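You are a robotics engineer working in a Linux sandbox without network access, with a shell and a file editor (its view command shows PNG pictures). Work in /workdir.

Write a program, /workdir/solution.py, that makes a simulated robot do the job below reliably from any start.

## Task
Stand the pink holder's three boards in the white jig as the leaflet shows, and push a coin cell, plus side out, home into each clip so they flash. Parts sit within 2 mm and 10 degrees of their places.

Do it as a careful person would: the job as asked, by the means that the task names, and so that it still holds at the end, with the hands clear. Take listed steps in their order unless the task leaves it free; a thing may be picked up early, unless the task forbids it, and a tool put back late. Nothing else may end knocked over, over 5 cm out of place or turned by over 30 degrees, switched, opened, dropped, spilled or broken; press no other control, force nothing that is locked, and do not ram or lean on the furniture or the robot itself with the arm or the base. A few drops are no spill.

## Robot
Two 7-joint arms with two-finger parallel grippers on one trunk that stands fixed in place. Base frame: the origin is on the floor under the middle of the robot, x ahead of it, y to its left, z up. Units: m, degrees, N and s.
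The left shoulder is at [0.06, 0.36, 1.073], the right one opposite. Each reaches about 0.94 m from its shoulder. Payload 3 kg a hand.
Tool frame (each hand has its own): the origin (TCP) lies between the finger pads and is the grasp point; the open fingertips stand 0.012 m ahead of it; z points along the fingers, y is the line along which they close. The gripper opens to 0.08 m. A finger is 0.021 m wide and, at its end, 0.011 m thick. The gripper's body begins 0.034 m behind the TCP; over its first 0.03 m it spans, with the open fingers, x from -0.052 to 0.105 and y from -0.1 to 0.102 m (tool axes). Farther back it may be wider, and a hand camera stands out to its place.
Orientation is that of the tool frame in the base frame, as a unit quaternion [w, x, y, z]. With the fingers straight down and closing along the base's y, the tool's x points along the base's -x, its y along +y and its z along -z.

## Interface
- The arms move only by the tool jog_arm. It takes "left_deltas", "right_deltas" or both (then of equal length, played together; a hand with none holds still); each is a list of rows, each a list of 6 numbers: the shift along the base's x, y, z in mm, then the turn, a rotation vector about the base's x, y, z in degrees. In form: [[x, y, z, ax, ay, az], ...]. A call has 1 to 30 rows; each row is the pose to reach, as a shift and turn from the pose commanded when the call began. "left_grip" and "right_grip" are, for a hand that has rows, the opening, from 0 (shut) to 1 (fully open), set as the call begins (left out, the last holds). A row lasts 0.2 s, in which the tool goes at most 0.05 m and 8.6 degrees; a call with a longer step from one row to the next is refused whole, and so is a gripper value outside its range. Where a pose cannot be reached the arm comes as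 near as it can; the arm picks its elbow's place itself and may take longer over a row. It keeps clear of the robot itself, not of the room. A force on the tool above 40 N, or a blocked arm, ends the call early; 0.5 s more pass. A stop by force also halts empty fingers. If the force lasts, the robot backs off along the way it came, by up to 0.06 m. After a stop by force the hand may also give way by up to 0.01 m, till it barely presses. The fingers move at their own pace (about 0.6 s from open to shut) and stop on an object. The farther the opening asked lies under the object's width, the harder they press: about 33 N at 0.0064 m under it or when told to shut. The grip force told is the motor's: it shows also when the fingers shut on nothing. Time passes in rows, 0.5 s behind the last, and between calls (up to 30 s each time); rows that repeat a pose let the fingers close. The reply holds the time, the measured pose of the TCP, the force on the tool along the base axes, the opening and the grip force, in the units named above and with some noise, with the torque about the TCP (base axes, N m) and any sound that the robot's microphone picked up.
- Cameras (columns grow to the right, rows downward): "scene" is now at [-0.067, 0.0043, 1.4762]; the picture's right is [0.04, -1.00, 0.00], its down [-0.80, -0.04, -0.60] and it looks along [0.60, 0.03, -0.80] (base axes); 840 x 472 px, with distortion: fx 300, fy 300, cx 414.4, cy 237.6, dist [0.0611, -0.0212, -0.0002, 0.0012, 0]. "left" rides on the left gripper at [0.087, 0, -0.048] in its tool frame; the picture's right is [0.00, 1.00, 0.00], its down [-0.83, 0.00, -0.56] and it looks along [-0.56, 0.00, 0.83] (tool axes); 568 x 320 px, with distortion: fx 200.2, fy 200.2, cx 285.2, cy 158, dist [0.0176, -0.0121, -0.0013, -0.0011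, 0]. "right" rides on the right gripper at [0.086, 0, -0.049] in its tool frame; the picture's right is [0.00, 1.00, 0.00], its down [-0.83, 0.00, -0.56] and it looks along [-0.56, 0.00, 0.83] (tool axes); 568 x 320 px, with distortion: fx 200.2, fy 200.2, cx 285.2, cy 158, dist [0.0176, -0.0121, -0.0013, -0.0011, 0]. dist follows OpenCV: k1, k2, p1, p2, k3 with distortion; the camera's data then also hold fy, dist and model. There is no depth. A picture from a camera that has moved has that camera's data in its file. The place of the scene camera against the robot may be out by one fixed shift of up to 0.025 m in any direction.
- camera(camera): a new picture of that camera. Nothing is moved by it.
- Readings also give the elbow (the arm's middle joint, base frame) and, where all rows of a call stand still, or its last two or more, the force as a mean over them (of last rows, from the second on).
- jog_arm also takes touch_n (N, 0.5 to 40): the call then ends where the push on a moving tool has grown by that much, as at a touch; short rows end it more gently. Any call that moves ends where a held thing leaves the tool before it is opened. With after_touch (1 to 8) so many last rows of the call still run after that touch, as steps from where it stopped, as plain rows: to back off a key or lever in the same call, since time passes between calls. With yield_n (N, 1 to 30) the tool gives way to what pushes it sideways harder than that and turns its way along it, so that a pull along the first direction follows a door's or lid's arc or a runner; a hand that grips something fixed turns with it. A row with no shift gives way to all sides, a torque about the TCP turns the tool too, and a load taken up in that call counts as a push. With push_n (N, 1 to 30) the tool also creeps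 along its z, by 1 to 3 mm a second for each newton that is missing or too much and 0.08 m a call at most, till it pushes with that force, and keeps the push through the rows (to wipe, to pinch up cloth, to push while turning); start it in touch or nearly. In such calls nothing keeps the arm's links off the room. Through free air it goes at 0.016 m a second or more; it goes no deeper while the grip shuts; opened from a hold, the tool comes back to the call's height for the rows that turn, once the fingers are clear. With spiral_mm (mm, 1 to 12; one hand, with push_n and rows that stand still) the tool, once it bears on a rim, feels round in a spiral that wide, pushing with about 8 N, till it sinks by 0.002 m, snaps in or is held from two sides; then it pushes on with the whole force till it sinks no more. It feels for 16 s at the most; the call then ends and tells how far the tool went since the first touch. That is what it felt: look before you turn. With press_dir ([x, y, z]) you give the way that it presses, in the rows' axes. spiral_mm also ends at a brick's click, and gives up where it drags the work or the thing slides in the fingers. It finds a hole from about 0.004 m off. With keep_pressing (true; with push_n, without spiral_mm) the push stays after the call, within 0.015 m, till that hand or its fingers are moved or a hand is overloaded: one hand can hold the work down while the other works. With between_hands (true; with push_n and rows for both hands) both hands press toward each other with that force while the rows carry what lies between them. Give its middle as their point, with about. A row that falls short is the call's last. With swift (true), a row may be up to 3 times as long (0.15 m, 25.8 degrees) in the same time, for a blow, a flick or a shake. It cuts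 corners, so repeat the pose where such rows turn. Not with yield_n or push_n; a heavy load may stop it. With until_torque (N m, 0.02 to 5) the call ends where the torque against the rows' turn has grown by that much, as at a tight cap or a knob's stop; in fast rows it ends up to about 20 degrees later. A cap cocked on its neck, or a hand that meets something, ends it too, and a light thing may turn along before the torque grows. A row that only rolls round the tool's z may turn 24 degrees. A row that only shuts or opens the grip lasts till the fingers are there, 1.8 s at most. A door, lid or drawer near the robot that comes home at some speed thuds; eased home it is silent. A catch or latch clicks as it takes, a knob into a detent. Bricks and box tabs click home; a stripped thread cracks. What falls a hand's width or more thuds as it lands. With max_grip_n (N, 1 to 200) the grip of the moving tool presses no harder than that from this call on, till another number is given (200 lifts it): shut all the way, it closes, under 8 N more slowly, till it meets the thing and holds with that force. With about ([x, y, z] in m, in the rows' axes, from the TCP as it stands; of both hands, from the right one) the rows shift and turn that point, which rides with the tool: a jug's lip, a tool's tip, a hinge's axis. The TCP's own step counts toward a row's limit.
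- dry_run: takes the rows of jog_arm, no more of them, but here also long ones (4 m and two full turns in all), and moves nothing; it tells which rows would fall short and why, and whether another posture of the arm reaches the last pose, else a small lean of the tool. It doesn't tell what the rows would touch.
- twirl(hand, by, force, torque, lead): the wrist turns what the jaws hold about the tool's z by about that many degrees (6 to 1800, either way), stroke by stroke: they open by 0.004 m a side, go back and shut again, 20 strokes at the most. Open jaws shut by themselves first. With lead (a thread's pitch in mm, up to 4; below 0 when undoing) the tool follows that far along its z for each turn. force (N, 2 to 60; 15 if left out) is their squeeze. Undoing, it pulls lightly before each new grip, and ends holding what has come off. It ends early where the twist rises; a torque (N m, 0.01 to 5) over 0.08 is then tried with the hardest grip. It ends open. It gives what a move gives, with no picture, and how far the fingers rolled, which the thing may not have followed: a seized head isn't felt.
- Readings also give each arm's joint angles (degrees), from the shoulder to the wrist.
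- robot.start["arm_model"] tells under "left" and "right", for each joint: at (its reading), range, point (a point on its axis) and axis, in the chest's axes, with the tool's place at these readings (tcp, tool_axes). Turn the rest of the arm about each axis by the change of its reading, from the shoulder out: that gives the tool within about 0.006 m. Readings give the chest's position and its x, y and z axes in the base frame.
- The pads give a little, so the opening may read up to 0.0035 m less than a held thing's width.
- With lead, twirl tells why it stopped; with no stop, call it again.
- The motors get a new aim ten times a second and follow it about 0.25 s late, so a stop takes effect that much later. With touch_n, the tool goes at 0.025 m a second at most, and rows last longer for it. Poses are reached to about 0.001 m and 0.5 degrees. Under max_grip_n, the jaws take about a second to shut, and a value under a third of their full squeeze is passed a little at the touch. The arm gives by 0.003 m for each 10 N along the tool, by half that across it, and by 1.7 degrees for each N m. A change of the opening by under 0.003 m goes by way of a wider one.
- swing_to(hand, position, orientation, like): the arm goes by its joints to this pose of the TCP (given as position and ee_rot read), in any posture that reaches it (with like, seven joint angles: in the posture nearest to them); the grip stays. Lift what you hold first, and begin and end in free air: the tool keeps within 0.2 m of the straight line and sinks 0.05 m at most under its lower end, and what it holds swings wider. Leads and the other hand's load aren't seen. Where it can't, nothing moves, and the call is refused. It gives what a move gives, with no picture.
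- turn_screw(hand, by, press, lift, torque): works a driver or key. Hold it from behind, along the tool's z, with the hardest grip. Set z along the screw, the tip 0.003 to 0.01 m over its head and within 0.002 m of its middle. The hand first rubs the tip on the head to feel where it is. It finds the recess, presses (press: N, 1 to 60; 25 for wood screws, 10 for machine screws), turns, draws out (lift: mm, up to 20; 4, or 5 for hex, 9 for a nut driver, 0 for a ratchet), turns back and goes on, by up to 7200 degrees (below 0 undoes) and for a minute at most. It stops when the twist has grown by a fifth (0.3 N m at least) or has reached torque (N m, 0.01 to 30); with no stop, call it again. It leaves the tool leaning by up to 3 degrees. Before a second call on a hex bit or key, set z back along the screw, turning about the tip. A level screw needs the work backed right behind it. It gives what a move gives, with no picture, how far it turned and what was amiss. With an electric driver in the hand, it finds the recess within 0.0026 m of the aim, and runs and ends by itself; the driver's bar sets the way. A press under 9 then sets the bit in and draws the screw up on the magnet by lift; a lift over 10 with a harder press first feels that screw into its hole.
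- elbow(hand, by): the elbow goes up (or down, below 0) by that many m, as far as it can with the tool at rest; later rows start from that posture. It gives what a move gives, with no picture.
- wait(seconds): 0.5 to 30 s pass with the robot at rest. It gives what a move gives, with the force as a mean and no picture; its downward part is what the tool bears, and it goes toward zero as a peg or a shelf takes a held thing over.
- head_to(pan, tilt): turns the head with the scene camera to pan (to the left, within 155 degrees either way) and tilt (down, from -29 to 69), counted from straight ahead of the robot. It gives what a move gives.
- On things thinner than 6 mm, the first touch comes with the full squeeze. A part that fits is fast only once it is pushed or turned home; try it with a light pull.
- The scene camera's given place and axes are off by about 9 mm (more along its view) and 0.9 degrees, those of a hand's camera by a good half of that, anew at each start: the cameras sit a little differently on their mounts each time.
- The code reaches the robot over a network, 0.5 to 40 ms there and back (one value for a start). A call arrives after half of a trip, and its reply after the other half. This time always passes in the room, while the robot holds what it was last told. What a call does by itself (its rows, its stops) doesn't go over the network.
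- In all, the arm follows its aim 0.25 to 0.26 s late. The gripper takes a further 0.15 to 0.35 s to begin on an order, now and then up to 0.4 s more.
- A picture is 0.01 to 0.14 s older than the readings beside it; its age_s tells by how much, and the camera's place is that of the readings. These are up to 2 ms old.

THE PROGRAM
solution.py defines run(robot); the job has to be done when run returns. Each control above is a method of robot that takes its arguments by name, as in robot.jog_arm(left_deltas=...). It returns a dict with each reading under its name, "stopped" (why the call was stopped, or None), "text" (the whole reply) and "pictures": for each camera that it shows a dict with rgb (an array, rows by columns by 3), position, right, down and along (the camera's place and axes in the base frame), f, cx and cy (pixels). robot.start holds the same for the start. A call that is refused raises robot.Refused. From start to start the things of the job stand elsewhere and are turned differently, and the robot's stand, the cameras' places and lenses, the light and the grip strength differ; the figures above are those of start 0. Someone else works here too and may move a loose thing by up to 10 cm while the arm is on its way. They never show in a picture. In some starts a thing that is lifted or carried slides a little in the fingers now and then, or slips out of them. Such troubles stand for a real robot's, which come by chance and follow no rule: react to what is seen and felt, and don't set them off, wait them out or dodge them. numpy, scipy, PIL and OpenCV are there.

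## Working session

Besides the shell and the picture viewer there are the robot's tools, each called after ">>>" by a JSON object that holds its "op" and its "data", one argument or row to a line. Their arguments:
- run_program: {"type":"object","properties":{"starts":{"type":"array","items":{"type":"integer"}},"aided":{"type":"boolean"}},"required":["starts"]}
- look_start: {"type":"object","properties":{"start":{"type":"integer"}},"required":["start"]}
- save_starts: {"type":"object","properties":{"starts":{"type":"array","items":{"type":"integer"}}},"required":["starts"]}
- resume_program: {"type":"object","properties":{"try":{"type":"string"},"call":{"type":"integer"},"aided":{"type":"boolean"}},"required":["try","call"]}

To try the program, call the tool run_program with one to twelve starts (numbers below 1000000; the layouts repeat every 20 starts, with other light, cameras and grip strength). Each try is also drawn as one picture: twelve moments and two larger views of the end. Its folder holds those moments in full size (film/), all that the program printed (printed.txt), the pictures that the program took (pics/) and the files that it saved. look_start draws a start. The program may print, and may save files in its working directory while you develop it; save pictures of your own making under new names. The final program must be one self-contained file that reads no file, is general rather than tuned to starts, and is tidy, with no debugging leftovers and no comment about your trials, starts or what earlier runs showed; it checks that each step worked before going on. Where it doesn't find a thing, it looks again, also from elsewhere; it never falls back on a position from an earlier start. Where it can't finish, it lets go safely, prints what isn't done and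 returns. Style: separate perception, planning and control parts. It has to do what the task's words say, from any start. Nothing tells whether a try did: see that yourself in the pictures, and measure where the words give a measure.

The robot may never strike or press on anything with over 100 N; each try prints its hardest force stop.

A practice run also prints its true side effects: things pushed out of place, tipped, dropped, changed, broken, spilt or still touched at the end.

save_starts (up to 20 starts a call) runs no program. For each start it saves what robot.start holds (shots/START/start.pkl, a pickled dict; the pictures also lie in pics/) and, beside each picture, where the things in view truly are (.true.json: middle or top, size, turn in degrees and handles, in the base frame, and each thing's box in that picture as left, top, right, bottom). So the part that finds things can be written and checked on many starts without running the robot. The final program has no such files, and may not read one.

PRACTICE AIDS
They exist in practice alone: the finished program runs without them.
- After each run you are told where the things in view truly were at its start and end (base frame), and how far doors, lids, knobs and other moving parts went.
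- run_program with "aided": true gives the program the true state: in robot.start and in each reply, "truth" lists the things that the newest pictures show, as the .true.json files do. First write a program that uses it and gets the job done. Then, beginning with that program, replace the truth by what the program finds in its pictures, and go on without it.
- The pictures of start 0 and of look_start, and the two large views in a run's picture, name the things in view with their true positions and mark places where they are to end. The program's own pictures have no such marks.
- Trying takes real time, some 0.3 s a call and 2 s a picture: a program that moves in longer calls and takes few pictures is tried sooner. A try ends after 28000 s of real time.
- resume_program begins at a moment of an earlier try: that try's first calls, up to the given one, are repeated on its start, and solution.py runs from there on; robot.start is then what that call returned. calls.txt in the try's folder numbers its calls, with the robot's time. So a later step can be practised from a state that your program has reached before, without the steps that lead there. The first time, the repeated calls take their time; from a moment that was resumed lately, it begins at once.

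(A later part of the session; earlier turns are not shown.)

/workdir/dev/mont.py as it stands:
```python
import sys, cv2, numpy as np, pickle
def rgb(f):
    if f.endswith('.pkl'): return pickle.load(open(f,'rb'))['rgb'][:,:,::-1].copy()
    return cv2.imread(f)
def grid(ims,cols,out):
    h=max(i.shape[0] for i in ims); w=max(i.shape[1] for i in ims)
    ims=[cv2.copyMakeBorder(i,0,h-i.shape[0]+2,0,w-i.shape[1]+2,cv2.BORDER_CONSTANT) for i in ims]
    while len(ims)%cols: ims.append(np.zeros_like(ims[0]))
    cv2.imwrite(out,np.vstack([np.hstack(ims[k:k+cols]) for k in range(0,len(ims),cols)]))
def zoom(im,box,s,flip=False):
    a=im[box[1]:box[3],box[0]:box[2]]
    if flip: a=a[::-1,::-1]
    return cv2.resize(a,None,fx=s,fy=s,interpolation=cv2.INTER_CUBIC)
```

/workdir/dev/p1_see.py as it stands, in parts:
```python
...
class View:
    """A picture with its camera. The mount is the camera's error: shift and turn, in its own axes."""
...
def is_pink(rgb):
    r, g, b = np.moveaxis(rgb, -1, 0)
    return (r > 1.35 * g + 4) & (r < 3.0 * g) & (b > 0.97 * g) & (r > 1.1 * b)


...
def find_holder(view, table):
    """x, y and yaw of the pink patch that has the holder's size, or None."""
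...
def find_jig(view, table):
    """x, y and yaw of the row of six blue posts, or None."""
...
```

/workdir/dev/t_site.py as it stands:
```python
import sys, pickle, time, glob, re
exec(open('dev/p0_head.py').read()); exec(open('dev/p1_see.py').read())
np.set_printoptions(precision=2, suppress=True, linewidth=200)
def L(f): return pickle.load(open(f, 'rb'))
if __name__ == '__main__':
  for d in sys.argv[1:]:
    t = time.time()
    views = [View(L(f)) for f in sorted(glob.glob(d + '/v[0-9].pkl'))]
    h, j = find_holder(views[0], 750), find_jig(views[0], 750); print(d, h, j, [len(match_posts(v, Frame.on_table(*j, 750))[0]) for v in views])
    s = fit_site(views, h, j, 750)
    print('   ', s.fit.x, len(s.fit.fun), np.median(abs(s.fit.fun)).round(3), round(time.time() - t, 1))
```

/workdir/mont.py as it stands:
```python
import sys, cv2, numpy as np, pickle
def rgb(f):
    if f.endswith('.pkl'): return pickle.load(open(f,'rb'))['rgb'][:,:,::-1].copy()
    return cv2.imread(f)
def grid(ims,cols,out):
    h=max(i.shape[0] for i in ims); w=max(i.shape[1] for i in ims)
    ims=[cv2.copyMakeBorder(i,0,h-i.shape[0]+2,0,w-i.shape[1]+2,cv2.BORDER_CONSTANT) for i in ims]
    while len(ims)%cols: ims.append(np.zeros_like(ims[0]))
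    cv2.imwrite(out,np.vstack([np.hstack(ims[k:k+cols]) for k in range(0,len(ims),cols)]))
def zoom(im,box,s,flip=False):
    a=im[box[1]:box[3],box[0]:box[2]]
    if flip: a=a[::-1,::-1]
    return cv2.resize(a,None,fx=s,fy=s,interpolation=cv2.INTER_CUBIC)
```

>>> {"op": "run_program", "data": {
  "starts": [12,13,14,15,16,17,18,19,20,21,22,23],
  "aided": true
}}

```text
start 12: the program crashed; ended at 37 s after 28 calls; force stops 0; side effects: tray pass was pushed out of place; tray fail was pushed out of place; picture: runs/050_start12/film.png
truly, at the start (base frame, m): flasher board middle [0.36, 0.13, 0.768], turned 0.0 degrees; fresh coin cell middle [0.36, 0.28, 0.768], turned -90.0 degrees; flasher board middle [0.36, 0.091, 0.768], turned -180.0 degrees; fresh coin cell middle [0.36, 0.235, 0.768], turned -90.0 degrees; flasher board middle [0.36, 0.05, 0.768], turned 0.0 degrees; fresh coin cell middle [0.36, 0.19, 0.768], turned -90.0 degrees; leaflet middle [0.621, 0.165, 0.883], turned -90.0 degrees; strip of 11 circuit boards middle [0.744, 0.518, 0.774], turned 87.0 degrees; strip of 13 circuit boards middle [0.766, 0.483, 0.777], turned 74.0 degrees; parts tray middle [0.81, 0.09, 0.767], turned 87.0 degrees; strip of 14 circuit boards middle [0.772, 0.414, 0.753], turned -93.0 degrees; strip of 14 circuit boards middle [0.779, 0.491, 0.766], turned -91.0 degrees; strip of 13 circuit boards middle [0.787, 0.454, 0.765], turned -94.0 degrees; strip of 13 circuit boards middle [0.785, 0.443, 0.759], turned 88.0 degrees; strip of 14 circuit boards middle [0.771, 0.519, 0.762], turned 94.0 degrees; plug charger middle [0.565, 0.735, 0.762], turned 105.0 degrees
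truly, at the end (base frame, m): flasher board middle [0.36, 0.13, 0.768], turned 0.0 degrees; fresh coin cell middle [0.36, 0.28, 0.768], turned -90.0 degrees; flasher board middle [0.36, 0.091, 0.768], turned -180.0 degrees; fresh coin cell middle [0.36, 0.235, 0.768], turned -90.0 degrees; flasher board middle [0.36, 0.05, 0.768], turned 0.0 degrees; fresh coin cell middle [0.36, 0.19, 0.768], turned -90.0 degrees; leaflet middle [0.776, 0.099, 0.883], turned -48.0 degrees; parts tray middle [0.927, 0.153, 0.767], turned 132.0 degrees; plug charger middle [0.565, 0.735, 0.762], turned 105.0 degrees; parts tray middle [1.074, 0.137, 0.767], turned 100.0 degrees; strip of 9 circuit boards middle [0.714, 0.705, 0.757], turned 107.0 degrees
Traceback (most recent call last):
  File "solution.py", line 653, in run
    site = survey(hand, rough)
  File "solution.py", line 557, in survey
    raise problem
  File "solution.py", line 554, in survey
    return fit_site([overview] + views, holder, jig, rough.origin[2])
  File "solution.py", line 284, in fit_site
    raise Trouble('the jig shows in too few pictures')
<run_path>.Trouble: the jig shows in too few pictures

start 13: the program ran to its end; ended at 419 s after 243 calls; force stops 0; side effects: none; picture: runs/050_start13/film.png
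truly, at the start (base frame, m): flasher board middle [0.31, -0.02, 0.768], turned 0.0 degrees; fresh coin cell middle [0.31, 0.13, 0.768], turned -90.0 degrees; flasher board middle [0.31, -0.06, 0.768], turned -180.0 degrees; fresh coin cell middle [0.31, 0.085, 0.768], turned -90.0 degrees; flasher board middle [0.31, -0.1, 0.768], turned 0.0 degrees; fresh coin cell middle [0.31, 0.04, 0.768], turned -90.0 degrees; leaflet middle [0.571, 0.015, 0.883], turned -90.0 degrees; strip of 13 circuit boards middle [0.716, 0.333, 0.777], turned 74.0 degrees; strip of 14 circuit boards middle [0.722, 0.264, 0.753], turned -93.0 degrees; strip of 13 circuit boards middle [0.737, 0.304, 0.765], turned -94.0 degrees; strip of 11 circuit boards middle [0.695, 0.368, 0.774], turned 87.0 degrees; strip of 13 circuit boards middle [0.735, 0.293, 0.759], turned 88.0 degrees; strip of 14 circuit boards middle [0.729, 0.34, 0.766], turned -91.0 degrees; strip of 14 circuit boards middle [0.743, 0.3, 0.753], turned -92.0 degrees; strip of 14 circuit boards middle [0.74, 0.335, 0.759], turned 91.0 degrees; strip of 14 circuit boards middle [0.721, 0.369, 0.762], turned 94.0 degrees
truly, at the end (base frame, m): flasher board middle [0.403, 0.071, 0.776], turned -90.0 degrees; fresh coin cell middle [0.402, 0.071, 0.776], turned -89.0 degrees; flasher board middle [0.403, 0.015, 0.776], turned -90.0 degrees; fresh coin cell middle [0.402, 0.015, 0.776], turned -90.0 degrees; flasher board middle [0.403, -0.041, 0.776], turned -90.0 degrees; fresh coin cell middle [0.402, -0.04, 0.776], turned -88.0 degrees; leaflet middle [0.571, 0.015, 0.883], turned -90.0 degrees; plug charger middle [0.515, 0.585, 0.762], turned 105.0 degrees; strip of 9 circuit boards middle [0.664, 0.554, 0.757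], turned 107.0 degrees; strip of 9 circuit boards middle [0.68, 0.484, 0.753], turned 100.0 degrees; strip of 11 circuit boards middle [0.699, 0.483, 0.766], turned 120.0 degrees; strip of 8 circuit boards middle [0.695, 0.518, 0.757], turned -77.0 degrees; strip of 12 circuit boards middle [0.69, 0.539, 0.753], turned -77.0 degrees; strip of 10 circuit boards middle [0.699, 0.491, 0.759], turned -78.0 degrees; strip of 11 circuit boards middle [0.695, 0.368, 0.774], turned 87.0 degrees
[ True  True  True]

start 14: the program ran to its end; ended at 425 s after 238 calls; force stops 0; side effects: none; picture: runs/050_start14/film.png
truly, at the start (base frame, m): fresh coin cell middle [0.31, 0.18, 0.768], turned -90.0 degrees; fresh coin cell middle [0.31, 0.135, 0.768], turned -90.0 degrees; flasher board middle [0.31, -0.05, 0.768], turned 0.0 degrees; fresh coin cell middle [0.31, 0.09, 0.768], turned -90.0 degrees; leaflet middle [0.571, 0.065, 0.883], turned -90.0 degrees; strip of 13 circuit boards middle [0.716, 0.383, 0.777], turned 74.0 degrees; strip of 14 circuit boards middle [0.722, 0.314, 0.753], turned -93.0 degrees; strip of 11 circuit boards middle [0.695, 0.418, 0.774], turned 87.0 degrees; strip of 13 circuit boards middle [0.737, 0.354, 0.765], turned -94.0 degrees; strip of 13 circuit boards middle [0.735, 0.343, 0.759], turned 88.0 degrees; strip of 14 circuit boards middle [0.729, 0.39, 0.766], turned -91.0 degrees
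truly, at the end (base frame, m): flasher board middle [0.403, 0.121, 0.776], turned -90.0 degrees; fresh coin cell middle [0.402, 0.122, 0.776], turned -87.0 degrees; flasher board middle [0.403, 0.065, 0.776], turned -90.0 degrees; fresh coin cell middle [0.402, 0.066, 0.776], turned -88.0 degrees; flasher board middle [0.403, 0.009, 0.776], turned -90.0 degrees; fresh coin cell middle [0.402, 0.01, 0.776], turned -88.0 degrees; leaflet middle [0.571, 0.065, 0.883], turned -90.0 degrees; plug charger middle [0.515, 0.635, 0.762], turned 105.0 degrees; strip of 9 circuit boards middle [0.664, 0.604, 0.757], turned 107.0 degrees; strip of 9 circuit boards middle [0.68, 0.534, 0.753], turned 100.0 degrees; strip of 11 circuit boards middle [0.699, 0.533, 0.766], turned 120.0 degrees; strip of 8 circuit boards middle [0.695, 0.568, 0.757], turned -77.0 degrees; strip of 12 circuit boards middle [0.69, 0.589, 0.753], turned -77.0 degrees; strip of 10 circuit boards middle [0.699, 0.541, 0.759], turned -78.0 degrees; strip of 11 circuit boards middle [0.695, 0.418, 0.774], turned 87.0 degrees; strip of 14 circuit boards middle [0.723, 0.449, 0.767], turned -82.0 degrees
[ True  True  True]

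start 15: the program ran to its end; ended at 426 s after 229 calls; force stops 1, the hardest at 40 N; side effects: none; picture: runs/050_start15/film.png
truly, at the start (base frame, m): flasher board middle [0.31, -0.02, 0.768], turned 0.0 degrees; fresh coin cell middle [0.31, 0.13, 0.768], turned -90.0 degrees; fresh coin cell middle [0.31, 0.085, 0.768], turned -90.0 degrees; flasher board middle [0.31, -0.1, 0.768], turned 0.0 degrees; fresh coin cell middle [0.31, 0.04, 0.768], turned -90.0 degrees; leaflet middle [0.571, 0.015, 0.883], turned -90.0 degrees; strip of 14 circuit boards middle [0.722, 0.264, 0.753], turned -93.0 degrees; strip of 13 circuit boards middle [0.716, 0.333, 0.777], turned 74.0 degrees; strip of 13 circuit boards middle [0.737, 0.304, 0.765], turned -94.0 degrees; strip of 13 circuit boards middle [0.735, 0.293, 0.759], turned 88.0 degrees; strip of 14 circuit boards middle [0.743, 0.3, 0.753], turned -92.0 degrees; strip of 11 circuit boards middle [0.695, 0.368, 0.774], turned 87.0 degrees; strip of 14 circuit boards middle [0.729, 0.341, 0.766], turned -91.0 degrees; strip of 14 circuit boards middle [0.74, 0.335, 0.759], turned 91.0 degrees; strip of 15 circuit boards middle [0.742, 0.342, 0.753], turned -89.0 degrees; strip of 14 circuit boards middle [0.721, 0.369, 0.762], turned 94.0 degrees
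truly, at the end (base frame, m): flasher board middle [0.403, 0.071, 0.776], turned -90.0 degrees; fresh coin cell middle [0.402, 0.072, 0.776], turned -90.0 degrees; flasher board middle [0.403, 0.015, 0.776], turned -90.0 degrees; fresh coin cell middle [0.402, 0.016, 0.776], turned -87.0 degrees; flasher board middle [0.403, -0.04, 0.776], turned -90.0 degrees; fresh coin cell middle [0.402, -0.04, 0.776], turned -88.0 degrees; leaflet middle [0.571, 0.015, 0.883], turned -90.0 degrees; plug charger middle [0.515, 0.585, 0.762], turned 105.0 degrees; strip of 9 circuit boards middle [0.664, 0.555, 0.757], turned 107.0 degrees; strip of 9 circuit boards middle [0.68, 0.485, 0.753], turned 100.0 degrees; strip of 11 circuit boards middle [0.699, 0.483, 0.766], turned 120.0 degrees; strip of 8 circuit boards middle [0.695, 0.518, 0.757], turned -77.0 degrees; strip of 10 circuit boards middle [0.699, 0.492, 0.759], turned -78.0 degrees; strip of 12 circuit boards middle [0.69, 0.539, 0.753], turned -77.0 degrees; strip of 11 circuit boards middle [0.695, 0.368, 0.774], turned 87.0 degrees; strip of 14 circuit boards middle [0.723, 0.399, 0.767], turned -82.0 degrees
[ True  True  True]

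start 16: the program ran to its end; ended at 426 s after 248 calls; force stops 0; side effects: none; picture: runs/050_start16/film.png
truly, at the start (base frame, m): fresh coin cell middle [0.31, 0.18, 0.768], turned -90.0 degrees; fresh coin cell middle [0.31, 0.135, 0.768], turned -90.0 degrees; flasher board middle [0.31, -0.05, 0.768], turned 0.0 degrees; fresh coin cell middle [0.31, 0.09, 0.768], turned -90.0 degrees; leaflet middle [0.571, 0.065, 0.883], turned -90.0 degrees; strip of 14 circuit boards middle [0.722, 0.314, 0.753], turned -93.0 degrees; strip of 13 circuit boards middle [0.716, 0.383, 0.777], turned 74.0 degrees; strip of 11 circuit boards middle [0.695, 0.418, 0.774], turned 87.0 degrees; strip of 13 circuit boards middle [0.737, 0.354, 0.765], turned -94.0 degrees; strip of 13 circuit boards middle [0.735, 0.343, 0.759], turned 88.0 degrees; strip of 14 circuit boards middle [0.729, 0.391, 0.766], turned -91.0 degrees; strip of 14 circuit boards middle [0.742, 0.35, 0.753], turned -92.0 degrees; strip of 14 circuit boards middle [0.74, 0.385, 0.759], turned 91.0 degrees; strip of 14 circuit boards middle [0.721, 0.419, 0.762], turned 94.0 degrees; strip of 15 circuit boards middle [0.742, 0.392, 0.753], turned -89.0 degrees; strip of 14 circuit boards middle [0.723, 0.449, 0.767], turned -82.0 degrees
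truly, at the end (base frame, m): flasher board middle [0.403, 0.121, 0.776], turned -90.0 degrees; fresh coin cell middle [0.402, 0.122, 0.777], turned -90.0 degrees; flasher board middle [0.403, 0.065, 0.776], turned -90.0 degrees; fresh coin cell middle [0.402, 0.066, 0.776], turned -90.0 degrees; flasher board middle [0.403, 0.01, 0.776], turned -90.0 degrees; fresh coin cell middle [0.402, 0.01, 0.776], turned -88.0 degrees; leaflet middle [0.571, 0.065, 0.883], turned -90.0 degrees; plug charger middle [0.515, 0.635, 0.762], turned 105.0 degrees; strip of 9 circuit boards middle [0.664, 0.605, 0.757], turned 107.0 degrees; strip of 9 circuit boards middle [0.68, 0.535, 0.753], turned 100.0 degrees; strip of 11 circuit boards middle [0.699, 0.533, 0.766], turned 120.0 degrees; strip of 8 circuit boards middle [0.695, 0.568, 0.757], turned -77.0 degrees; strip of 12 circuit boards middle [0.69, 0.589, 0.753], turned -77.0 degrees; strip of 10 circuit boards middle [0.699, 0.542, 0.759], turned -78.0 degrees; strip of 11 circuit boards middle [0.695, 0.418, 0.774], turned 87.0 degrees
[ True  True  True]

start 17: the program ran to its end; ended at 442 s after 241 calls; force stops 0; side effects: none; picture: runs/050_start17/film.png
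truly, at the start (base frame, m): flasher board middle [0.31, 0.03, 0.768], turned 0.0 degrees; fresh coin cell middle [0.31, 0.18, 0.768], turned -90.0 degrees; fresh coin cell middle [0.31, 0.135, 0.768], turned -90.0 degrees; flasher board middle [0.31, -0.05, 0.768], turned 0.0 degrees; fresh coin cell middle [0.31, 0.09, 0.768], turned -90.0 degrees; strip of 13 circuit boards middle [0.716, 0.383, 0.777], turned 74.0 degrees; leaflet middle [0.571, 0.065, 0.883], turned -90.0 degrees; strip of 11 circuit boards middle [0.695, 0.418, 0.774], turned 87.0 degrees; strip of 14 circuit boards middle [0.722, 0.314, 0.753], turned -93.0 degrees; strip of 13 circuit boards middle [0.737, 0.354, 0.765], turned -94.0 degrees; strip of 13 circuit boards middle [0.735, 0.343, 0.759], turned 88.0 degrees; strip of 14 circuit boards middle [0.729, 0.39, 0.766], turned -91.0 degrees; strip of 14 circuit boards middle [0.743, 0.35, 0.753], turned -92.0 degrees; strip of 14 circuit boards middle [0.74, 0.385, 0.759], turned 91.0 degrees; strip of 14 circuit boards middle [0.721, 0.419, 0.762], turned 94.0 degrees; strip of 15 circuit boards middle [0.742, 0.392, 0.753], turned -89.0 degrees
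truly, at the end (base frame, m): flasher board middle [0.403, 0.121, 0.776], turned -90.0 degrees; fresh coin cell middle [0.402, 0.122, 0.776], turned -90.0 degrees; flasher board middle [0.403, 0.065, 0.776], turned -90.0 degrees; fresh coin cell middle [0.402, 0.065, 0.777], turned -90.0 degrees; flasher board middle [0.403, 0.009, 0.776], turned -90.0 degrees; fresh coin cell middle [0.402, 0.009, 0.777], turned -90.0 degrees; leaflet middle [0.571, 0.065, 0.883], turned -90.0 degrees; plug charger middle [0.515, 0.635, 0.762], turned 105.0 degrees; strip of 9 circuit boards middle [0.664, 0.604, 0.757], turned 107.0 degrees; strip of 9 circuit boards middle [0.68, 0.534, 0.753], turned 100.0 degrees; strip of 11 circuit boards middle [0.699, 0.533, 0.766], turned 120.0 degrees; strip of 8 circuit boards middle [0.695, 0.568, 0.757], turned -77.0 degrees; strip of 12 circuit boards middle [0.69, 0.589, 0.753], turned -77.0 degrees; strip of 10 circuit boards middle [0.699, 0.541, 0.759], turned -78.0 degrees; strip of 11 circuit boards middle [0.695, 0.418, 0.774], turned 87.0 degrees; strip of 14 circuit boards middle [0.723, 0.449, 0.767], turned -82.0 degrees
[ True  True  True]

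start 18: the program ran to its end; ended at 479 s after 271 calls; force stops 0; side effects: none; picture: runs/050_start18/film.png
truly, at the start (base frame, m): flasher board middle [0.31, 0.03, 0.768], turned 0.0 degrees; fresh coin cell middle [0.31, 0.18, 0.768], turned -90.0 degrees; flasher board middle [0.31, -0.01, 0.768], turned -180.0 degrees; fresh coin cell middle [0.31, 0.135, 0.768], turned -90.0 degrees; flasher board middle [0.31, -0.05, 0.768], turned 0.0 degrees; fresh coin cell middle [0.31, 0.09, 0.768], turned -90.0 degrees; leaflet middle [0.571, 0.065, 0.883], turned -90.0 degrees; parts tray middle [0.76, -0.01, 0.767], turned 87.0 degrees; strip of 14 circuit boards middle [0.722, 0.314, 0.753], turned -93.0 degrees; strip of 13 circuit boards middle [0.716, 0.383, 0.777], turned 74.0 degrees; strip of 11 circuit boards middle [0.695, 0.418, 0.774], turned 87.0 degrees; strip of 13 circuit boards middle [0.737, 0.354, 0.765], turned -94.0 degrees; strip of 13 circuit boards middle [0.735, 0.343, 0.759], turned 88.0 degrees; strip of 14 circuit boards middle [0.729, 0.39, 0.766], turned -91.0 degrees; strip of 14 circuit boards middle [0.743, 0.35, 0.753], turned -92.0 degrees; strip of 14 circuit boards middle [0.74, 0.385, 0.759], turned 91.0 degrees
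truly, at the end (base frame, m): flasher board middle [0.403, 0.121, 0.776], turned -90.0 degrees; fresh coin cell middle [0.402, 0.122, 0.777], turned -90.0 degrees; flasher board middle [0.403, 0.065, 0.776], turned -90.0 degrees; fresh coin cell middle [0.402, 0.066, 0.777], turned -88.0 degrees; flasher board middle [0.403, 0.009, 0.776], turned -90.0 degrees; fresh coin cell middle [0.402, 0.01, 0.776], turned -88.0 degrees; leaflet middle [0.571, 0.065, 0.883], turned -90.0 degrees; plug charger middle [0.515, 0.635, 0.762], turned 105.0 degrees; strip of 9 circuit boards middle [0.664, 0.604, 0.757], turned 107.0 degrees; strip of 9 circuit boards middle [0.68, 0.534, 0.753], turned 100.0 degrees; strip of 12 circuit boards middle [0.69, 0.589, 0.753], turned -77.0 degrees; strip of 11 circuit boards middle [0.699, 0.533, 0.766], turned 120.0 degrees; strip of 8 circuit boards middle [0.695, 0.568, 0.757], turned -77.0 degrees; strip of 10 circuit boards middle [0.699, 0.541, 0.759], turned -78.0 degrees; strip of 11 circuit boards middle [0.695, 0.418, 0.774], turned 87.0 degrees
[ True  True  True]

start 19: the program crashed; ended at 57 s after 32 calls; force stops 0; side effects: none; picture: runs/050_start19/film.png
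truly, at the start (base frame, m): flasher board middle [0.31, 0.03, 0.768], turned 0.0 degrees; fresh coin cell middle [0.31, 0.18, 0.768], turned -90.0 degrees; flasher board middle [0.31, -0.009, 0.768], turned -180.0 degrees; fresh coin cell middle [0.31, 0.135, 0.768], turned -90.0 degrees; flasher board middle [0.31, -0.05, 0.768], turned 0.0 degrees; fresh coin cell middle [0.31, 0.09, 0.768], turned -90.0 degrees; leaflet middle [0.571, 0.065, 0.883], turned -90.0 degrees; strip of 13 circuit boards middle [0.716, 0.383, 0.777], turned 74.0 degrees; strip of 14 circuit boards middle [0.722, 0.314, 0.753], turned -93.0 degrees; strip of 13 circuit boards middle [0.737, 0.354, 0.765], turned -94.0 degrees; strip of 11 circuit boards middle [0.695, 0.418, 0.774], turned 87.0 degrees; strip of 13 circuit boards middle [0.735, 0.343, 0.759], turned 88.0 degrees; strip of 14 circuit boards middle [0.729, 0.391, 0.766], turned -91.0 degrees; strip of 14 circuit boards middle [0.742, 0.35, 0.753], turned -92.0 degrees; strip of 14 circuit boards middle [0.74, 0.385, 0.759], turned 91.0 degrees; strip of 14 circuit boards middle [0.721, 0.419, 0.762], turned 94.0 degrees
truly, at the end (base frame, m): flasher board middle [0.31, 0.03, 0.768], turned 0.0 degrees; fresh coin cell middle [0.31, 0.18, 0.768], turned -90.0 degrees; flasher board middle [0.31, -0.009, 0.768], turned -180.0 degrees; fresh coin cell middle [0.31, 0.135, 0.768], turned -90.0 degrees; flasher board middle [0.31, -0.05, 0.768], turned 0.0 degrees; fresh coin cell middle [0.31, 0.09, 0.768], turned -90.0 degrees; leaflet middle [0.571, 0.065, 0.883], turned -90.0 degrees; plug charger middle [0.515, 0.635, 0.762], turned 105.0 degrees; strip of 9 circuit boards middle [0.664, 0.605, 0.757], turned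 107.0 degrees; strip of 9 circuit boards middle [0.68, 0.535, 0.753], turned 100.0 degrees; strip of 11 circuit boards middle [0.699, 0.533, 0.766], turned 120.0 degrees; strip of 8 circuit boards middle [0.695, 0.568, 0.757], turned -77.0 degrees; strip of 12 circuit boards middle [0.69, 0.589, 0.753], turned -77.0 degrees; strip of 10 circuit boards middle [0.699, 0.542, 0.759], turned -78.0 degrees; strip of 11 circuit boards middle [0.695, 0.418, 0.774], turned 87.0 degrees; strip of 14 circuit boards middle [0.723, 0.449, 0.767], turned -82.0 degrees
Traceback (most recent call last):
  File "solution.py", line 657, in run
    stand_board(hand, site, pocket, slot)
    ~~~~~~~~~~~^^^^^^^^^^^^^^^^^^^^^^^^^^
  File "solution.py", line 580, in stand_board
    raise Trouble('no board')
<run_path>.Trouble: no board

start 20: the program crashed; ended at 57 s after 32 calls; force stops 0; side effects: none; picture: runs/050_start20/film.png
truly, at the start (base frame, m): flasher board middle [0.41, -0.02, 0.768], turned 0.0 degrees; fresh coin cell middle [0.41, 0.13, 0.768], turned -90.0 degrees; flasher board middle [0.41, -0.059, 0.768], turned -180.0 degrees; fresh coin cell middle [0.41, 0.085, 0.768], turned -90.0 degrees; flasher board middle [0.41, -0.1, 0.768], turned 0.0 degrees; fresh coin cell middle [0.41, 0.04, 0.768], turned -90.0 degrees; leaflet middle [0.671, 0.015, 0.883], turned -90.0 degrees; strip of 14 circuit boards middle [0.822, 0.264, 0.753], turned -93.0 degrees; strip of 13 circuit boards middle [0.816, 0.333, 0.777], turned 74.0 degrees; strip of 13 circuit boards middle [0.837, 0.304, 0.765], turned -94.0 degrees; strip of 13 circuit boards middle [0.835, 0.293, 0.759], turned 88.0 degrees; strip of 11 circuit boards middle [0.795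, 0.368, 0.774], turned 87.0 degrees; strip of 14 circuit boards middle [0.829, 0.341, 0.766], turned -91.0 degrees; strip of 14 circuit boards middle [0.843, 0.3, 0.753], turned -92.0 degrees; strip of 14 circuit boards middle [0.84, 0.335, 0.759], turned 91.0 degrees; strip of 14 circuit boards middle [0.821, 0.369, 0.762], turned 94.0 degrees
truly, at the end (base frame, m): flasher board middle [0.41, -0.02, 0.768], turned 0.0 degrees; fresh coin cell middle [0.41, 0.13, 0.768], turned -90.0 degrees; flasher board middle [0.41, -0.059, 0.768], turned -180.0 degrees; fresh coin cell middle [0.41, 0.085, 0.768], turned -90.0 degrees; flasher board middle [0.41, -0.1, 0.768], turned 0.0 degrees; fresh coin cell middle [0.41, 0.04, 0.768], turned -90.0 degrees; leaflet middle [0.671, 0.015, 0.883], turned -90.0 degrees; plug charger middle [0.615, 0.585, 0.762], turned 105.0 degrees
Traceback (most recent call last):
  File "solution.py", line 657, in run
    stand_board(hand, site, pocket, slot)
    ~~~~~~~~~~~^^^^^^^^^^^^^^^^^^^^^^^^^^
  File "solution.py", line 580, in stand_board
    raise Trouble('no board')
<run_path>.Trouble: no board

start 21: the program ran to its end; ended at 379 s after 215 calls; force stops 0; side effects: none; picture: runs/050_start21/film.png
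truly, at the start (base frame, m): flasher board middle [0.41, 0.03, 0.768], turned 0.0 degrees; fresh coin cell middle [0.41, 0.18, 0.768], turned -90.0 degrees; flasher board middle [0.41, -0.01, 0.768], turned -180.0 degrees; fresh coin cell middle [0.41, 0.135, 0.768], turned -90.0 degrees; flasher board middle [0.41, -0.05, 0.768], turned 0.0 degrees; fresh coin cell middle [0.41, 0.09, 0.768], turned -90.0 degrees; leaflet middle [0.675, 0.062, 0.883], turned -92.0 degrees; strip of 11 circuit boards middle [0.795, 0.418, 0.774], turned 87.0 degrees; strip of 13 circuit boards middle [0.816, 0.383, 0.777], turned 74.0 degrees; strip of 14 circuit boards middle [0.822, 0.314, 0.753], turned -93.0 degrees; strip of 13 circuit boards middle [0.837, 0.354, 0.765], turned -94.0 degrees; strip of 14 circuit boards middle [0.829, 0.39, 0.766], turned -91.0 degrees; strip of 13 circuit boards middle [0.835, 0.343, 0.759], turned 88.0 degrees; strip of 14 circuit boards middle [0.821, 0.419, 0.762], turned 94.0 degrees; strip of 14 circuit boards middle [0.843, 0.35, 0.753], turned -92.0 degrees; strip of 14 circuit boards middle [0.84, 0.385, 0.759], turned 91.0 degrees
truly, at the end (base frame, m): flasher board middle [0.503, 0.121, 0.776], turned -90.0 degrees; fresh coin cell middle [0.502, 0.122, 0.777], turned -90.0 degrees; flasher board middle [0.503, 0.065, 0.776], turned -90.0 degrees; fresh coin cell middle [0.502, 0.065, 0.777], turned -90.0 degrees; flasher board middle [0.503, 0.009, 0.776], turned -90.0 degrees; fresh coin cell middle [0.503, 0.01, 0.776], turned -90.0 degrees; leaflet middle [0.675, 0.062, 0.883], turned -92.0 degrees; plug charger middle [0.615, 0.635, 0.762], turned 105.0 degrees
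[ True  True  True]

start 22: the program ran to its end; ended at 397 s after 245 calls; force stops 0; side effects: none; picture: runs/050_start22/film.png
truly, at the start (base frame, m): flasher board middle [0.31, 0.03, 0.768], turned 0.0 degrees; fresh coin cell middle [0.31, 0.18, 0.768], turned -90.0 degrees; flasher board middle [0.31, -0.009, 0.768], turned -180.0 degrees; fresh coin cell middle [0.31, 0.135, 0.768], turned -90.0 degrees; flasher board middle [0.31, -0.05, 0.768], turned 0.0 degrees; fresh coin cell middle [0.31, 0.09, 0.768], turned -90.0 degrees; leaflet middle [0.556, 0.061, 0.883], turned -91.0 degrees; strip of 14 circuit boards middle [0.722, 0.314, 0.753], turned -93.0 degrees; strip of 13 circuit boards middle [0.716, 0.383, 0.777], turned 74.0 degrees; strip of 13 circuit boards middle [0.737, 0.354, 0.765], turned -94.0 degrees; strip of 13 circuit boards middle [0.735, 0.343, 0.759], turned 88.0 degrees; strip of 14 circuit boards middle [0.742, 0.35, 0.753], turned -92.0 degrees; strip of 14 circuit boards middle [0.729, 0.391, 0.766], turned -91.0 degrees; strip of 11 circuit boards middle [0.695, 0.418, 0.774], turned 87.0 degrees; strip of 14 circuit boards middle [0.74, 0.385, 0.759], turned 91.0 degrees; strip of 15 circuit boards middle [0.742, 0.392, 0.753], turned -89.0 degrees
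truly, at the end (base frame, m): flasher board middle [0.403, 0.122, 0.776], turned -90.0 degrees; fresh coin cell middle [0.402, 0.122, 0.776], turned -90.0 degrees; flasher board middle [0.403, 0.066, 0.776], turned -90.0 degrees; fresh coin cell middle [0.402, 0.066, 0.776], turned -91.0 degrees; flasher board middle [0.403, 0.009, 0.776], turned -90.0 degrees; fresh coin cell middle [0.402, 0.01, 0.776], turned -90.0 degrees; leaflet middle [0.548, 0.085, 0.883], turned -84.0 degrees; plug charger middle [0.515, 0.635, 0.762], turned 105.0 degrees; strip of 9 circuit boards middle [0.664, 0.605, 0.757], turned 107.0 degrees; strip of 9 circuit boards middle [0.68, 0.535, 0.753], turned 100.0 degrees; strip of 11 circuit boards middle [0.699, 0.533, 0.766], turned 120.0 degrees; strip of 8 circuit boards middle [0.695, 0.568, 0.757], turned -77.0 degrees; strip of 12 circuit boards middle [0.69, 0.589, 0.753], turned -77.0 degrees; strip of 10 circuit boards middle [0.699, 0.542, 0.759], turned -78.0 degrees; strip of 11 circuit boards middle [0.695, 0.418, 0.774], turned 87.0 degrees; strip of 14 circuit boards middle [0.723, 0.449, 0.767], turned -82.0 degrees
[ True  True  True]

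start 23: the program ran to its end; ended at 395 s after 218 calls; force stops 0; side effects: none; picture: runs/050_start23/film.png
truly, at the start (base frame, m): flasher board middle [0.31, 0.03, 0.768], turned 0.0 degrees; fresh coin cell middle [0.31, 0.18, 0.768], turned -90.0 degrees; fresh coin cell middle [0.31, 0.135, 0.768], turned -90.0 degrees; flasher board middle [0.31, -0.05, 0.768], turned 0.0 degrees; fresh coin cell middle [0.31, 0.09, 0.768], turned -90.0 degrees; leaflet middle [0.556, 0.06, 0.883], turned -91.0 degrees; strip of 13 circuit boards middle [0.716, 0.383, 0.777], turned 74.0 degrees; strip of 11 circuit boards middle [0.695, 0.418, 0.774], turned 87.0 degrees; strip of 14 circuit boards middle [0.722, 0.314, 0.753], turned -93.0 degrees; strip of 13 circuit boards middle [0.737, 0.354, 0.765], turned -94.0 degrees; strip of 13 circuit boards middle [0.735, 0.343, 0.759], turned 88.0 degrees; strip of 14 circuit boards middle [0.729, 0.39, 0.766], turned -91.0 degrees; strip of 14 circuit boards middle [0.743, 0.35, 0.753], turned -92.0 degrees; strip of 14 circuit boards middle [0.721, 0.419, 0.762], turned 94.0 degrees; strip of 14 circuit boards middle [0.74, 0.385, 0.759], turned 91.0 degrees; strip of 14 circuit boards middle [0.723, 0.449, 0.767], turned -82.0 degrees
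truly, at the end (base frame, m): flasher board middle [0.403, 0.121, 0.776], turned -90.0 degrees; fresh coin cell middle [0.402, 0.122, 0.776], turned -89.0 degrees; flasher board middle [0.403, 0.065, 0.776], turned -90.0 degrees; fresh coin cell middle [0.402, 0.066, 0.776], turned -88.0 degrees; flasher board middle [0.403, 0.009, 0.776], turned -90.0 degrees; fresh coin cell middle [0.402, 0.009, 0.776], turned -90.0 degrees; leaflet middle [0.556, 0.06, 0.883], turned -91.0 degrees; plug charger middle [0.515, 0.635, 0.762], turned 105.0 degrees; strip of 9 circuit boards middle [0.664, 0.604, 0.757], turned 107.0 degrees; strip of 9 circuit boards middle [0.68, 0.534, 0.753], turned 100.0 degrees; strip of 11 circuit boards middle [0.699, 0.533, 0.766], turned 120.0 degrees; strip of 10 circuit boards middle [0.699, 0.541, 0.759], turned -78.0 degrees; strip of 8 circuit boards middle [0.695, 0.568, 0.757], turned -77.0 degrees; strip of 12 circuit boards middle [0.69, 0.589, 0.753], turned -77.0 degrees; strip of 11 circuit boards middle [0.695, 0.418, 0.774], turned 87.0 degrees; strip of 14 circuit boards middle [0.723, 0.449, 0.767], turned -82.0 degrees
[ True  True  True]
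```

```bash
cd /workdir; cat runs/050_start19/log.txt runs/050_start20/log.txt; cat runs/050_start12/log.txt; cat > dev/t_a.py <<'E'
exec(open('dev/t_site.py').read().split("if __name__")[0])
from mont import grid,rgb
d='runs/050_start12/'
for n in range(1,7):
    p=L(d+'p%d.pkl'%n); print(n,p['right_position'],[ (t['centre'],t['yaw']) for t in p['truth'] if t['name']=='leaflet'])
v=View(L(d+'p1.pkl')); print(find_holder(v,750),find_jig(v,750))
m=rgb(d+'p1.pkl').copy(); m[is_pink(v.rgb)]=(0,255,0)
grid([rgb(d+'p1.pkl')[::-1,::-1],m[::-1,::-1],rgb(d+'p2.pkl')[::-1,::-1],rgb('runs/050_start19/p10.pkl'),rgb('runs/050_start20/p10.pkl'),rgb('runs/050_start20/p12.pkl')],3,'tmp/a.png')
d='runs/050_start22/'; last=None
for n in range(1,60):
    try: p=L(d+'p%d.pkl'%n)
    except: break
    t=[ (t['centre'],t['yaw']) for t in p['truth'] if t['name']=='leaflet']
    if t and t!=last: print(n,p['right_position'],t); last=t
E
python dev/t_a.py
```

```text
[21 p9] site [  1.68  -0.86   6.38   0.29  -0.07   0.38 315.66  65.39   0.16 405.2   65.18  -0.09 749.85]
[23 p10] clip -35.00 -1 0.56 0.29 0.09
[26 p11] clip -35.00 1 0.07 0.26 0.01
[29 p12] clip -35.00 -1 0.52 0.33 0.15
[32 p13] clip -35.00 1 0.08 0.28 0.04
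[21 p9] site [  0.9    2.89   0.09  -0.04  -0.1   -0.29 414.81  15.32   0.39 505.07  15.26  -0.02 749.94]
[23 p10] clip -35.00 -1 0.56 0.33 0.18
[26 p11] clip -35.00 1 0.16 0.33 0.06
[29 p12] clip -35.00 -1 0.54 0.35 0.20
[32 p13] clip -35.00 1 0.13 0.34 0.11
1 [0.4415, 0.1692, 0.9308] [([0.621, 0.165, 0.883], -90.0)]
2 [0.401, 0.1686, 0.9908] [([0.621, 0.165, 0.883], -90.0)]
3 [0.4019, 0.2487, 0.9498] [([0.621, 0.165, 0.883], -90.0)]
4 [0.4041, 0.0896, 0.9493] [([0.621, 0.165, 0.883], -90.0)]
5 [0.8253, -0.1008, 0.8835] [([0.745, 0.098, 0.883], -55.0)]
6 [0.8226, -0.1005, 0.8834] [([0.745, 0.098, 0.883], -55.0)]
None [460.11 163.09  -0.72]
1 [0.3594, 0.0622, 0.9327] [([0.535, 0.083, 0.883], -82.0)]
13 [0.4, 0.1208, 0.8055] [([0.543, 0.084, 0.883], -83.0)]
14 [0.427, 0.1205, 0.8373] [([0.548, 0.085, 0.883], -84.0)]cat: runs/050_start12/log.txt: No such file or directory
```

View /workdir/tmp/a.png

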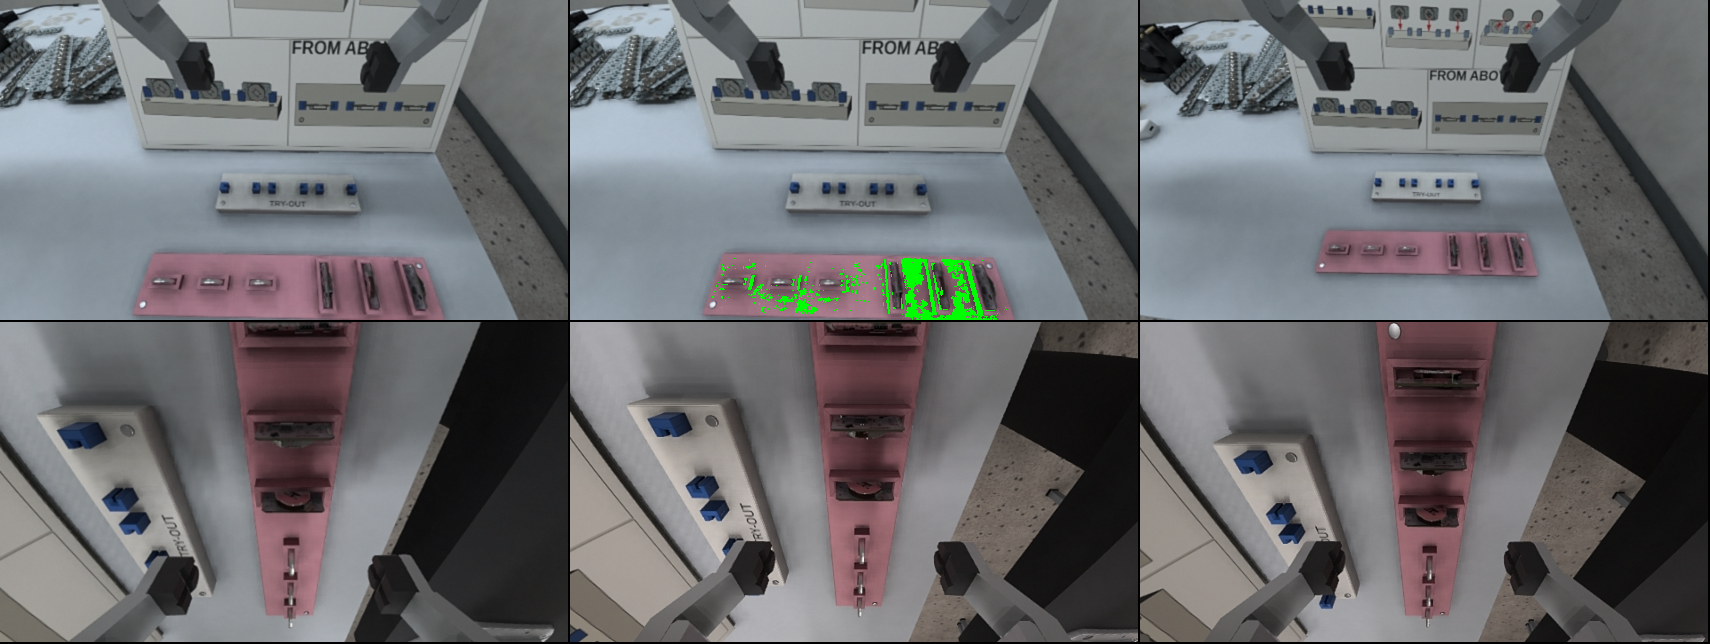

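```bash
cd /workdir; for s in 13 14 15 16 17 18 21 22 23; do echo == $s $(grep site runs/050_start$s/log.txt | cut -d']' -f2 | cut -c50-); grep -e down -e deep -e '!!' -e stopped runs/050_start$s/log.txt | cut -d']' -f2- | tr '\n' '|' | sed 's/  */ /g' | cut -c1-900; echo; grep -e "over" runs/050_start$s/log.txt | cut -d']' -f2- | sed 's/ over//; s/gap.*//' | tr '\n' '|' | sed 's/  */ /g'; echo; grep stood runs/050_start$s/log.txt | cut -d' ' -f5- | tr '\n' ' '; grep -c stroke runs/050_start$s/log.txt; done
```

```text
== 13 309.81 14.7 0.03 404.66 14.68 0.02 750.23
 down 0 [-0.7 -0.18 -0.63] [1.49 0.41 0.78]| deep [-0.42 0.62 0.92] [2.95 0.08 0.91]| down 0 [-0.02 0.22 0.09] [ 1.22 -0.82 1.31]| deep [-0.13 0.82 -0.53] [1.67 0.06 0.07]| down 0 [-0.2 0.92 1.23] [-0.11 0.11 -0.04]| deep [-0.33 1.02 1.21] [-1.35 -0.04 -0.22]|

 board [ 0.2 0.1 15.4] -90.00 98 22 | board [ 1.5 0.7 14.3] -90.00 95 22 | board [ 0.5 0.2 14.6] -90.00 98 22 | cell [-0.7 0.1 16.2] -90.00 97 20 | cell [ 0.1 0.2 15.6] -90.00 97 20 | cell [ 0. 0.4 17.6] -90.00 98 20 |
[-1.5, 0.3, -0.4], 95)] [-1.5, 0.3, -0.4], 95)] [-1.5, 0.3, -0.4], 95)] 12
== 14 310.23 64.86 0.08 405.08 64.89 0.09 750.
 down 0 [-0.08 0.61 1.35] [-0.02 0.06 -0.1 ]| deep [-0.26 0.51 0.93] [-0.29 -0.08 0.06]| down 0 [ 0.06 -0.59 0.12] [-0.61 0.16 0.2 ]| deep [-0.39 0.31 1.45] [-2.7 0.65 2.07]| down 0 [0.53 0.21 1.27] [-0.63 -0.22 2.18]| deep [-0.58 0.31 0.67] [-2.72 -1.9 1.2 ]|

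 board [-0.6 0.7 14.4] -90.00 96 22 | board [ 1.3 -0.3 14.4] -90.00 98 22 | board [-0.8 -0.2 13.8] -90.00 98 21 | cell [-0.4 0.1 14.6] -90.00 97 20 | cell [-0.4 -0.1 15.2] -90.00 97 20 | cell [-0.1 0.1 14.7] -90.00 97 19 |
[-1.8, 0.1, -0.1], 95)] [-1.9, 0.1, -0.1], 95)] [-2.0, 0.1, -0.1], 95)] 13
== 15 309.53 15.21 0.05 404.56 15.18 0.01 749.9
 down 0 [-0.3 0.02 0.26] [0.64 0.12 0.15]| deep [-0.27 -0.08 -0.18] [ 0.15 0.22 -0.11]| down 0 [-0.55 0.02 -0.11] [ 0.57 -0.1 -0.05]| deep [-0.14 0.42 0.11] [-0.08 0.06 -0.03]| down 0 [-0.28 0.12 -0.24] [-0.15 -0.07 0.12]| deep [-0.19 0.12 -0.19] [ 0.01 0.78 -0.3 ]| !! ['stopped in row 3 (right hand): the force on the tool passed its limit at 40 N (the readings are from after the stop); the commanded pose is now the measured one']| stopped stopped in row 3 (right hand): the force on the tool passed its limit at 40 N (the readings are from after the stop); the commanded pose is now the measured one [-0.72 -0.55 1.93]|

 board [ 0.9 -0.1 14.9] -90.00 98 21 | board [ 0.3 0.4 14.9] -90.00 98 21 | board [ 0.8 0.2 14.1] -90.00 97 21 | cell [ 0.2 -0.4 15.7] -90.00 97 20 | cell [ 0.1 0.2 14.8] -90.00 97 19 | cell [-0.1 -0.2 15.1] -90.00 97 20 |
[-1.4, -0.2, -0.1], 95)] [-1.4, 0.8, -0.1], 95)] [-1.4, 0.8, -0.1], 95)] 14
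== 16 310.38 65.21 -0.03 405.26 65.13 -0.1 750.1
 down 0 [ 0.13 -0.04 1.22] [ 0.21 -0.01 -0.1 ]| deep [-0.44 0.56 0.85] [-2.23 -0.07 0.31]| down 0 [0.6 0.96 0.95] [-0.6 0.11 1.91]| deep [-0.7 0.06 -0.32] [-1.92 -0.35 -0.4 ]| down 0 [-0.08 -0.34 -0.37] [-0.7 -0.01 -0.31]| deep [0.08 0.16 1.79] [-4.24 -2.59 5.53]|

 board [-0.2 -0.2 14.4] -90.00 95 22 | board [-0.7 0.5 14.9] -90.00 97 21 | board [-0.1 0.1 14.2] -90.00 96 21 | cell [-0.1 0.1 14.8] -90.00 97 20 | cell [ 0.5 -0. 15.1] -90.00 97 20 | cell [-0.2 -0.3 17.3] -90.00 97 20 |
[-2.2, 0.9, -0.2], 95)] [-2.1, 0.9, -0.2], 95)] [-2.0, -0.1, -0.2], 95)] 12
== 17 310.45 65.17 -0.1 405.35 64.85 -0.09 749.8
 down 0 [-0.01 0.65 0.73] [-0.89 0.05 1.05]| deep [-0.6 -0.05 0.27] [-0.04 -0.02 -0.2 ]| down 0 [0.37 0.05 0.68] [-1.34 -1.57 1.35]| deep [-0.67 0.44 -0.13] [-2.75 -0.1 0.35]| down 0 [ 0.59 -0.05 0.95] [-1.04 -0.16 2.27]| deep [-0.25 0.45 0.12] [-2.68 -0.36 0.46]|

 board [-0.7 0.1 13.6] -90.00 96 21 | board [ 0.5 -0.2 13.7] -90.00 98 21 | board [-0.5 0.6 13.9] -90.00 95 21 | cell [ 0.7 -0.5 15.6] -90.00 97 20 | cell [ 0.6 -0. 15. ] -90.00 96 20 | cell [-0.6 -0.2 15.2] -90.00 96 20 |
[-2.2, 0.1, 0.1], 94)] [-2.2, 0.1, 0.1], 93)] [-2.1, 0.1, 0.1], 95)] 14
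== 18 309.52 64.76 0.08 404.49 64.77 0.1 749.84
 down 0 [-0.58 0.64 -0.04] [ 1.29 -0.47 0.49]| deep [-0.31 0.14 -0.92] [1.97 0.65 1.42]| down 0 [-0.37 0.14 0.74] [1.61 0.52 1.94]| deep [-0.17 0.74 -0.63] [ 1.82 -0.52 0.23]| down 0 [-0.38 -0.46 -0.17] [0.5 0.05 0.42]| deep [-0.07 0.54 0.06] [-0.78 -0.3 0.14]|

 board [ 0.2 -0.4 15. ] -90.00 98 21 | board [ 0.2 0.1 14.1] -90.00 97 22 | board [ 0.9 0. 13.9] -90.00 97 22 | cell [ 0.3 0.2 13.2] -90.00 97 21 | cell [-0.9 -0.5 15.5] -90.00 97 20 | cell [-0.1 0.3 15.4] -90.00 97 20 |
[-1.2, 0.2, -0.0], 95)] [-1.3, 0.2, -0.0], 95)] [-1.4, 0.2, -0.0], 95)] 15
== 21 410.01 64.9 0.12 504.92 64.98 0.12 750.28
 down 0 [ 0.28 -0.37 -0.3 ] [ 0.26 -0.04 -0.02]| deep [-0.23 -0.67 -0.17] [0.23 0.1 0.16]| down 0 [ 0.02 -0.27 0.14] [-0.12 0.08 -0.28]| deep [-0.18 -0.17 -0.48] [-0.15 0.11 -0.05]| down 0 [-0.79 -0.57 -0.56] [-0.11 -0.21 -0.07]| deep [-0.75 -0.37 -0.1 ] [-0.47 -0.02 0.09]|

 board [-0.3 -0.1 14.1] -90.00 96 21 | board [-0.1 -0.3 14.6] -90.00 95 21 | board [-0.4 0.4 14.9] -90.00 97 21 | cell [-0.7 -0.1 16. ] -90.00 97 20 | cell [ 0.4 0.2 15. ] -90.00 97 20 | cell [-0.2 0. 15.1] -90.00 97 20 |
[-1.7, 0.0, -0.4], 95)] [-1.8, 0.0, -0.4], 95)] [-1.9, 0.0, -0.4], 95)] 10
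== 22 309.67 65.19 -0.01 404.6 65.07 0. 749.96
 down 0 [ 0.19 0.03 -0.37] [-1.76 -0.34 1.84]| deep [-0.36 0.33 0.98] [-1.67 0.1 2.79]| down 0 [-0.3 -0.67 -0.2 ] [0.01 0.1 0.15]| deep [ 0.07 -0.87 -0.28] [0.78 0.19 0.36]| down 0 [-0.48 -0.87 -0.08] [-0.13 -0.13 -0.27]| deep [-0.37 0.13 0.18] [-0.13 1.22 0.19]| !! ['stopped in row 10 (right hand): the held thing left the tool; the commanded pose is now the measured one']| stopped stopped in row 10 (right hand): the held thing left the tool; the commanded pose is now the measured one [-3.35 -3.51 18.03]|

 board [ 0.9 -0.1 13.6] -90.00 97 21 | board [-0.6 -0.3 14.3] -90.00 97 22 | board [ 0.8 0.2 14.2] -90.00 98 22 | cell [ 0. -0. 16.2] -90.00 97 20 | cell [ 0.2 -0.4 14.9] -90.00 97 20 | cell [ 0.2 -0.1 14.9] -90.00 97 20 |
[-1.4, -0.1, -0.1], 95)] [-1.4, 0.9, -0.1], 95)] [-1.4, -0.1, -0.1], 95)] 10
== 23 310.37 65. 0.03 405.24 64.91 0.02 750.15
 down 0 [-0.34 0.09 0.42] [-0.97 0.6 1.44]| deep [-0.89 0.19 -0.55] [-2.4 -0.31 0.4 ]| down 0 [-0.32 0.29 0.72] [-0.12 -0.04 0.07]| deep [-0.77 0.59 0.54] [0.92 2.52 0.39]| down 0 [-0.16 0.29 1.31] [-0.88 0.03 2.2 ]| deep [-0.67 -0.01 0.73] [-2.84 -0.59 0.06]| !! ['stopped in row 8 (right hand): the held thing left the tool; the commanded pose is now the measured one']| stopped stopped in row 8 (right hand): the held thing left the tool; the commanded pose is now the measured one [-3.72 -6.23 16.75]|

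 board [ 0.1 -0.1 14.5] -90.00 98 21 | board [ 1.4 -0.1 14.8] -90.00 97 22 | board [ 0.1 -0.5 14.9] -90.00 98 22 | cell [-0.3 -0.4 15.2] -90.00 97 20 | cell [-0.3 0.1 16.8] -90.00 97 20 | cell [-0.1 0.4 15. ] -90.00 97 20 |
[-2.1, 0.1, -0.3], 95)] [-2.1, 0.1, -0.3], 95)] [-2.1, 0.1, -0.3], 92)] 11
```

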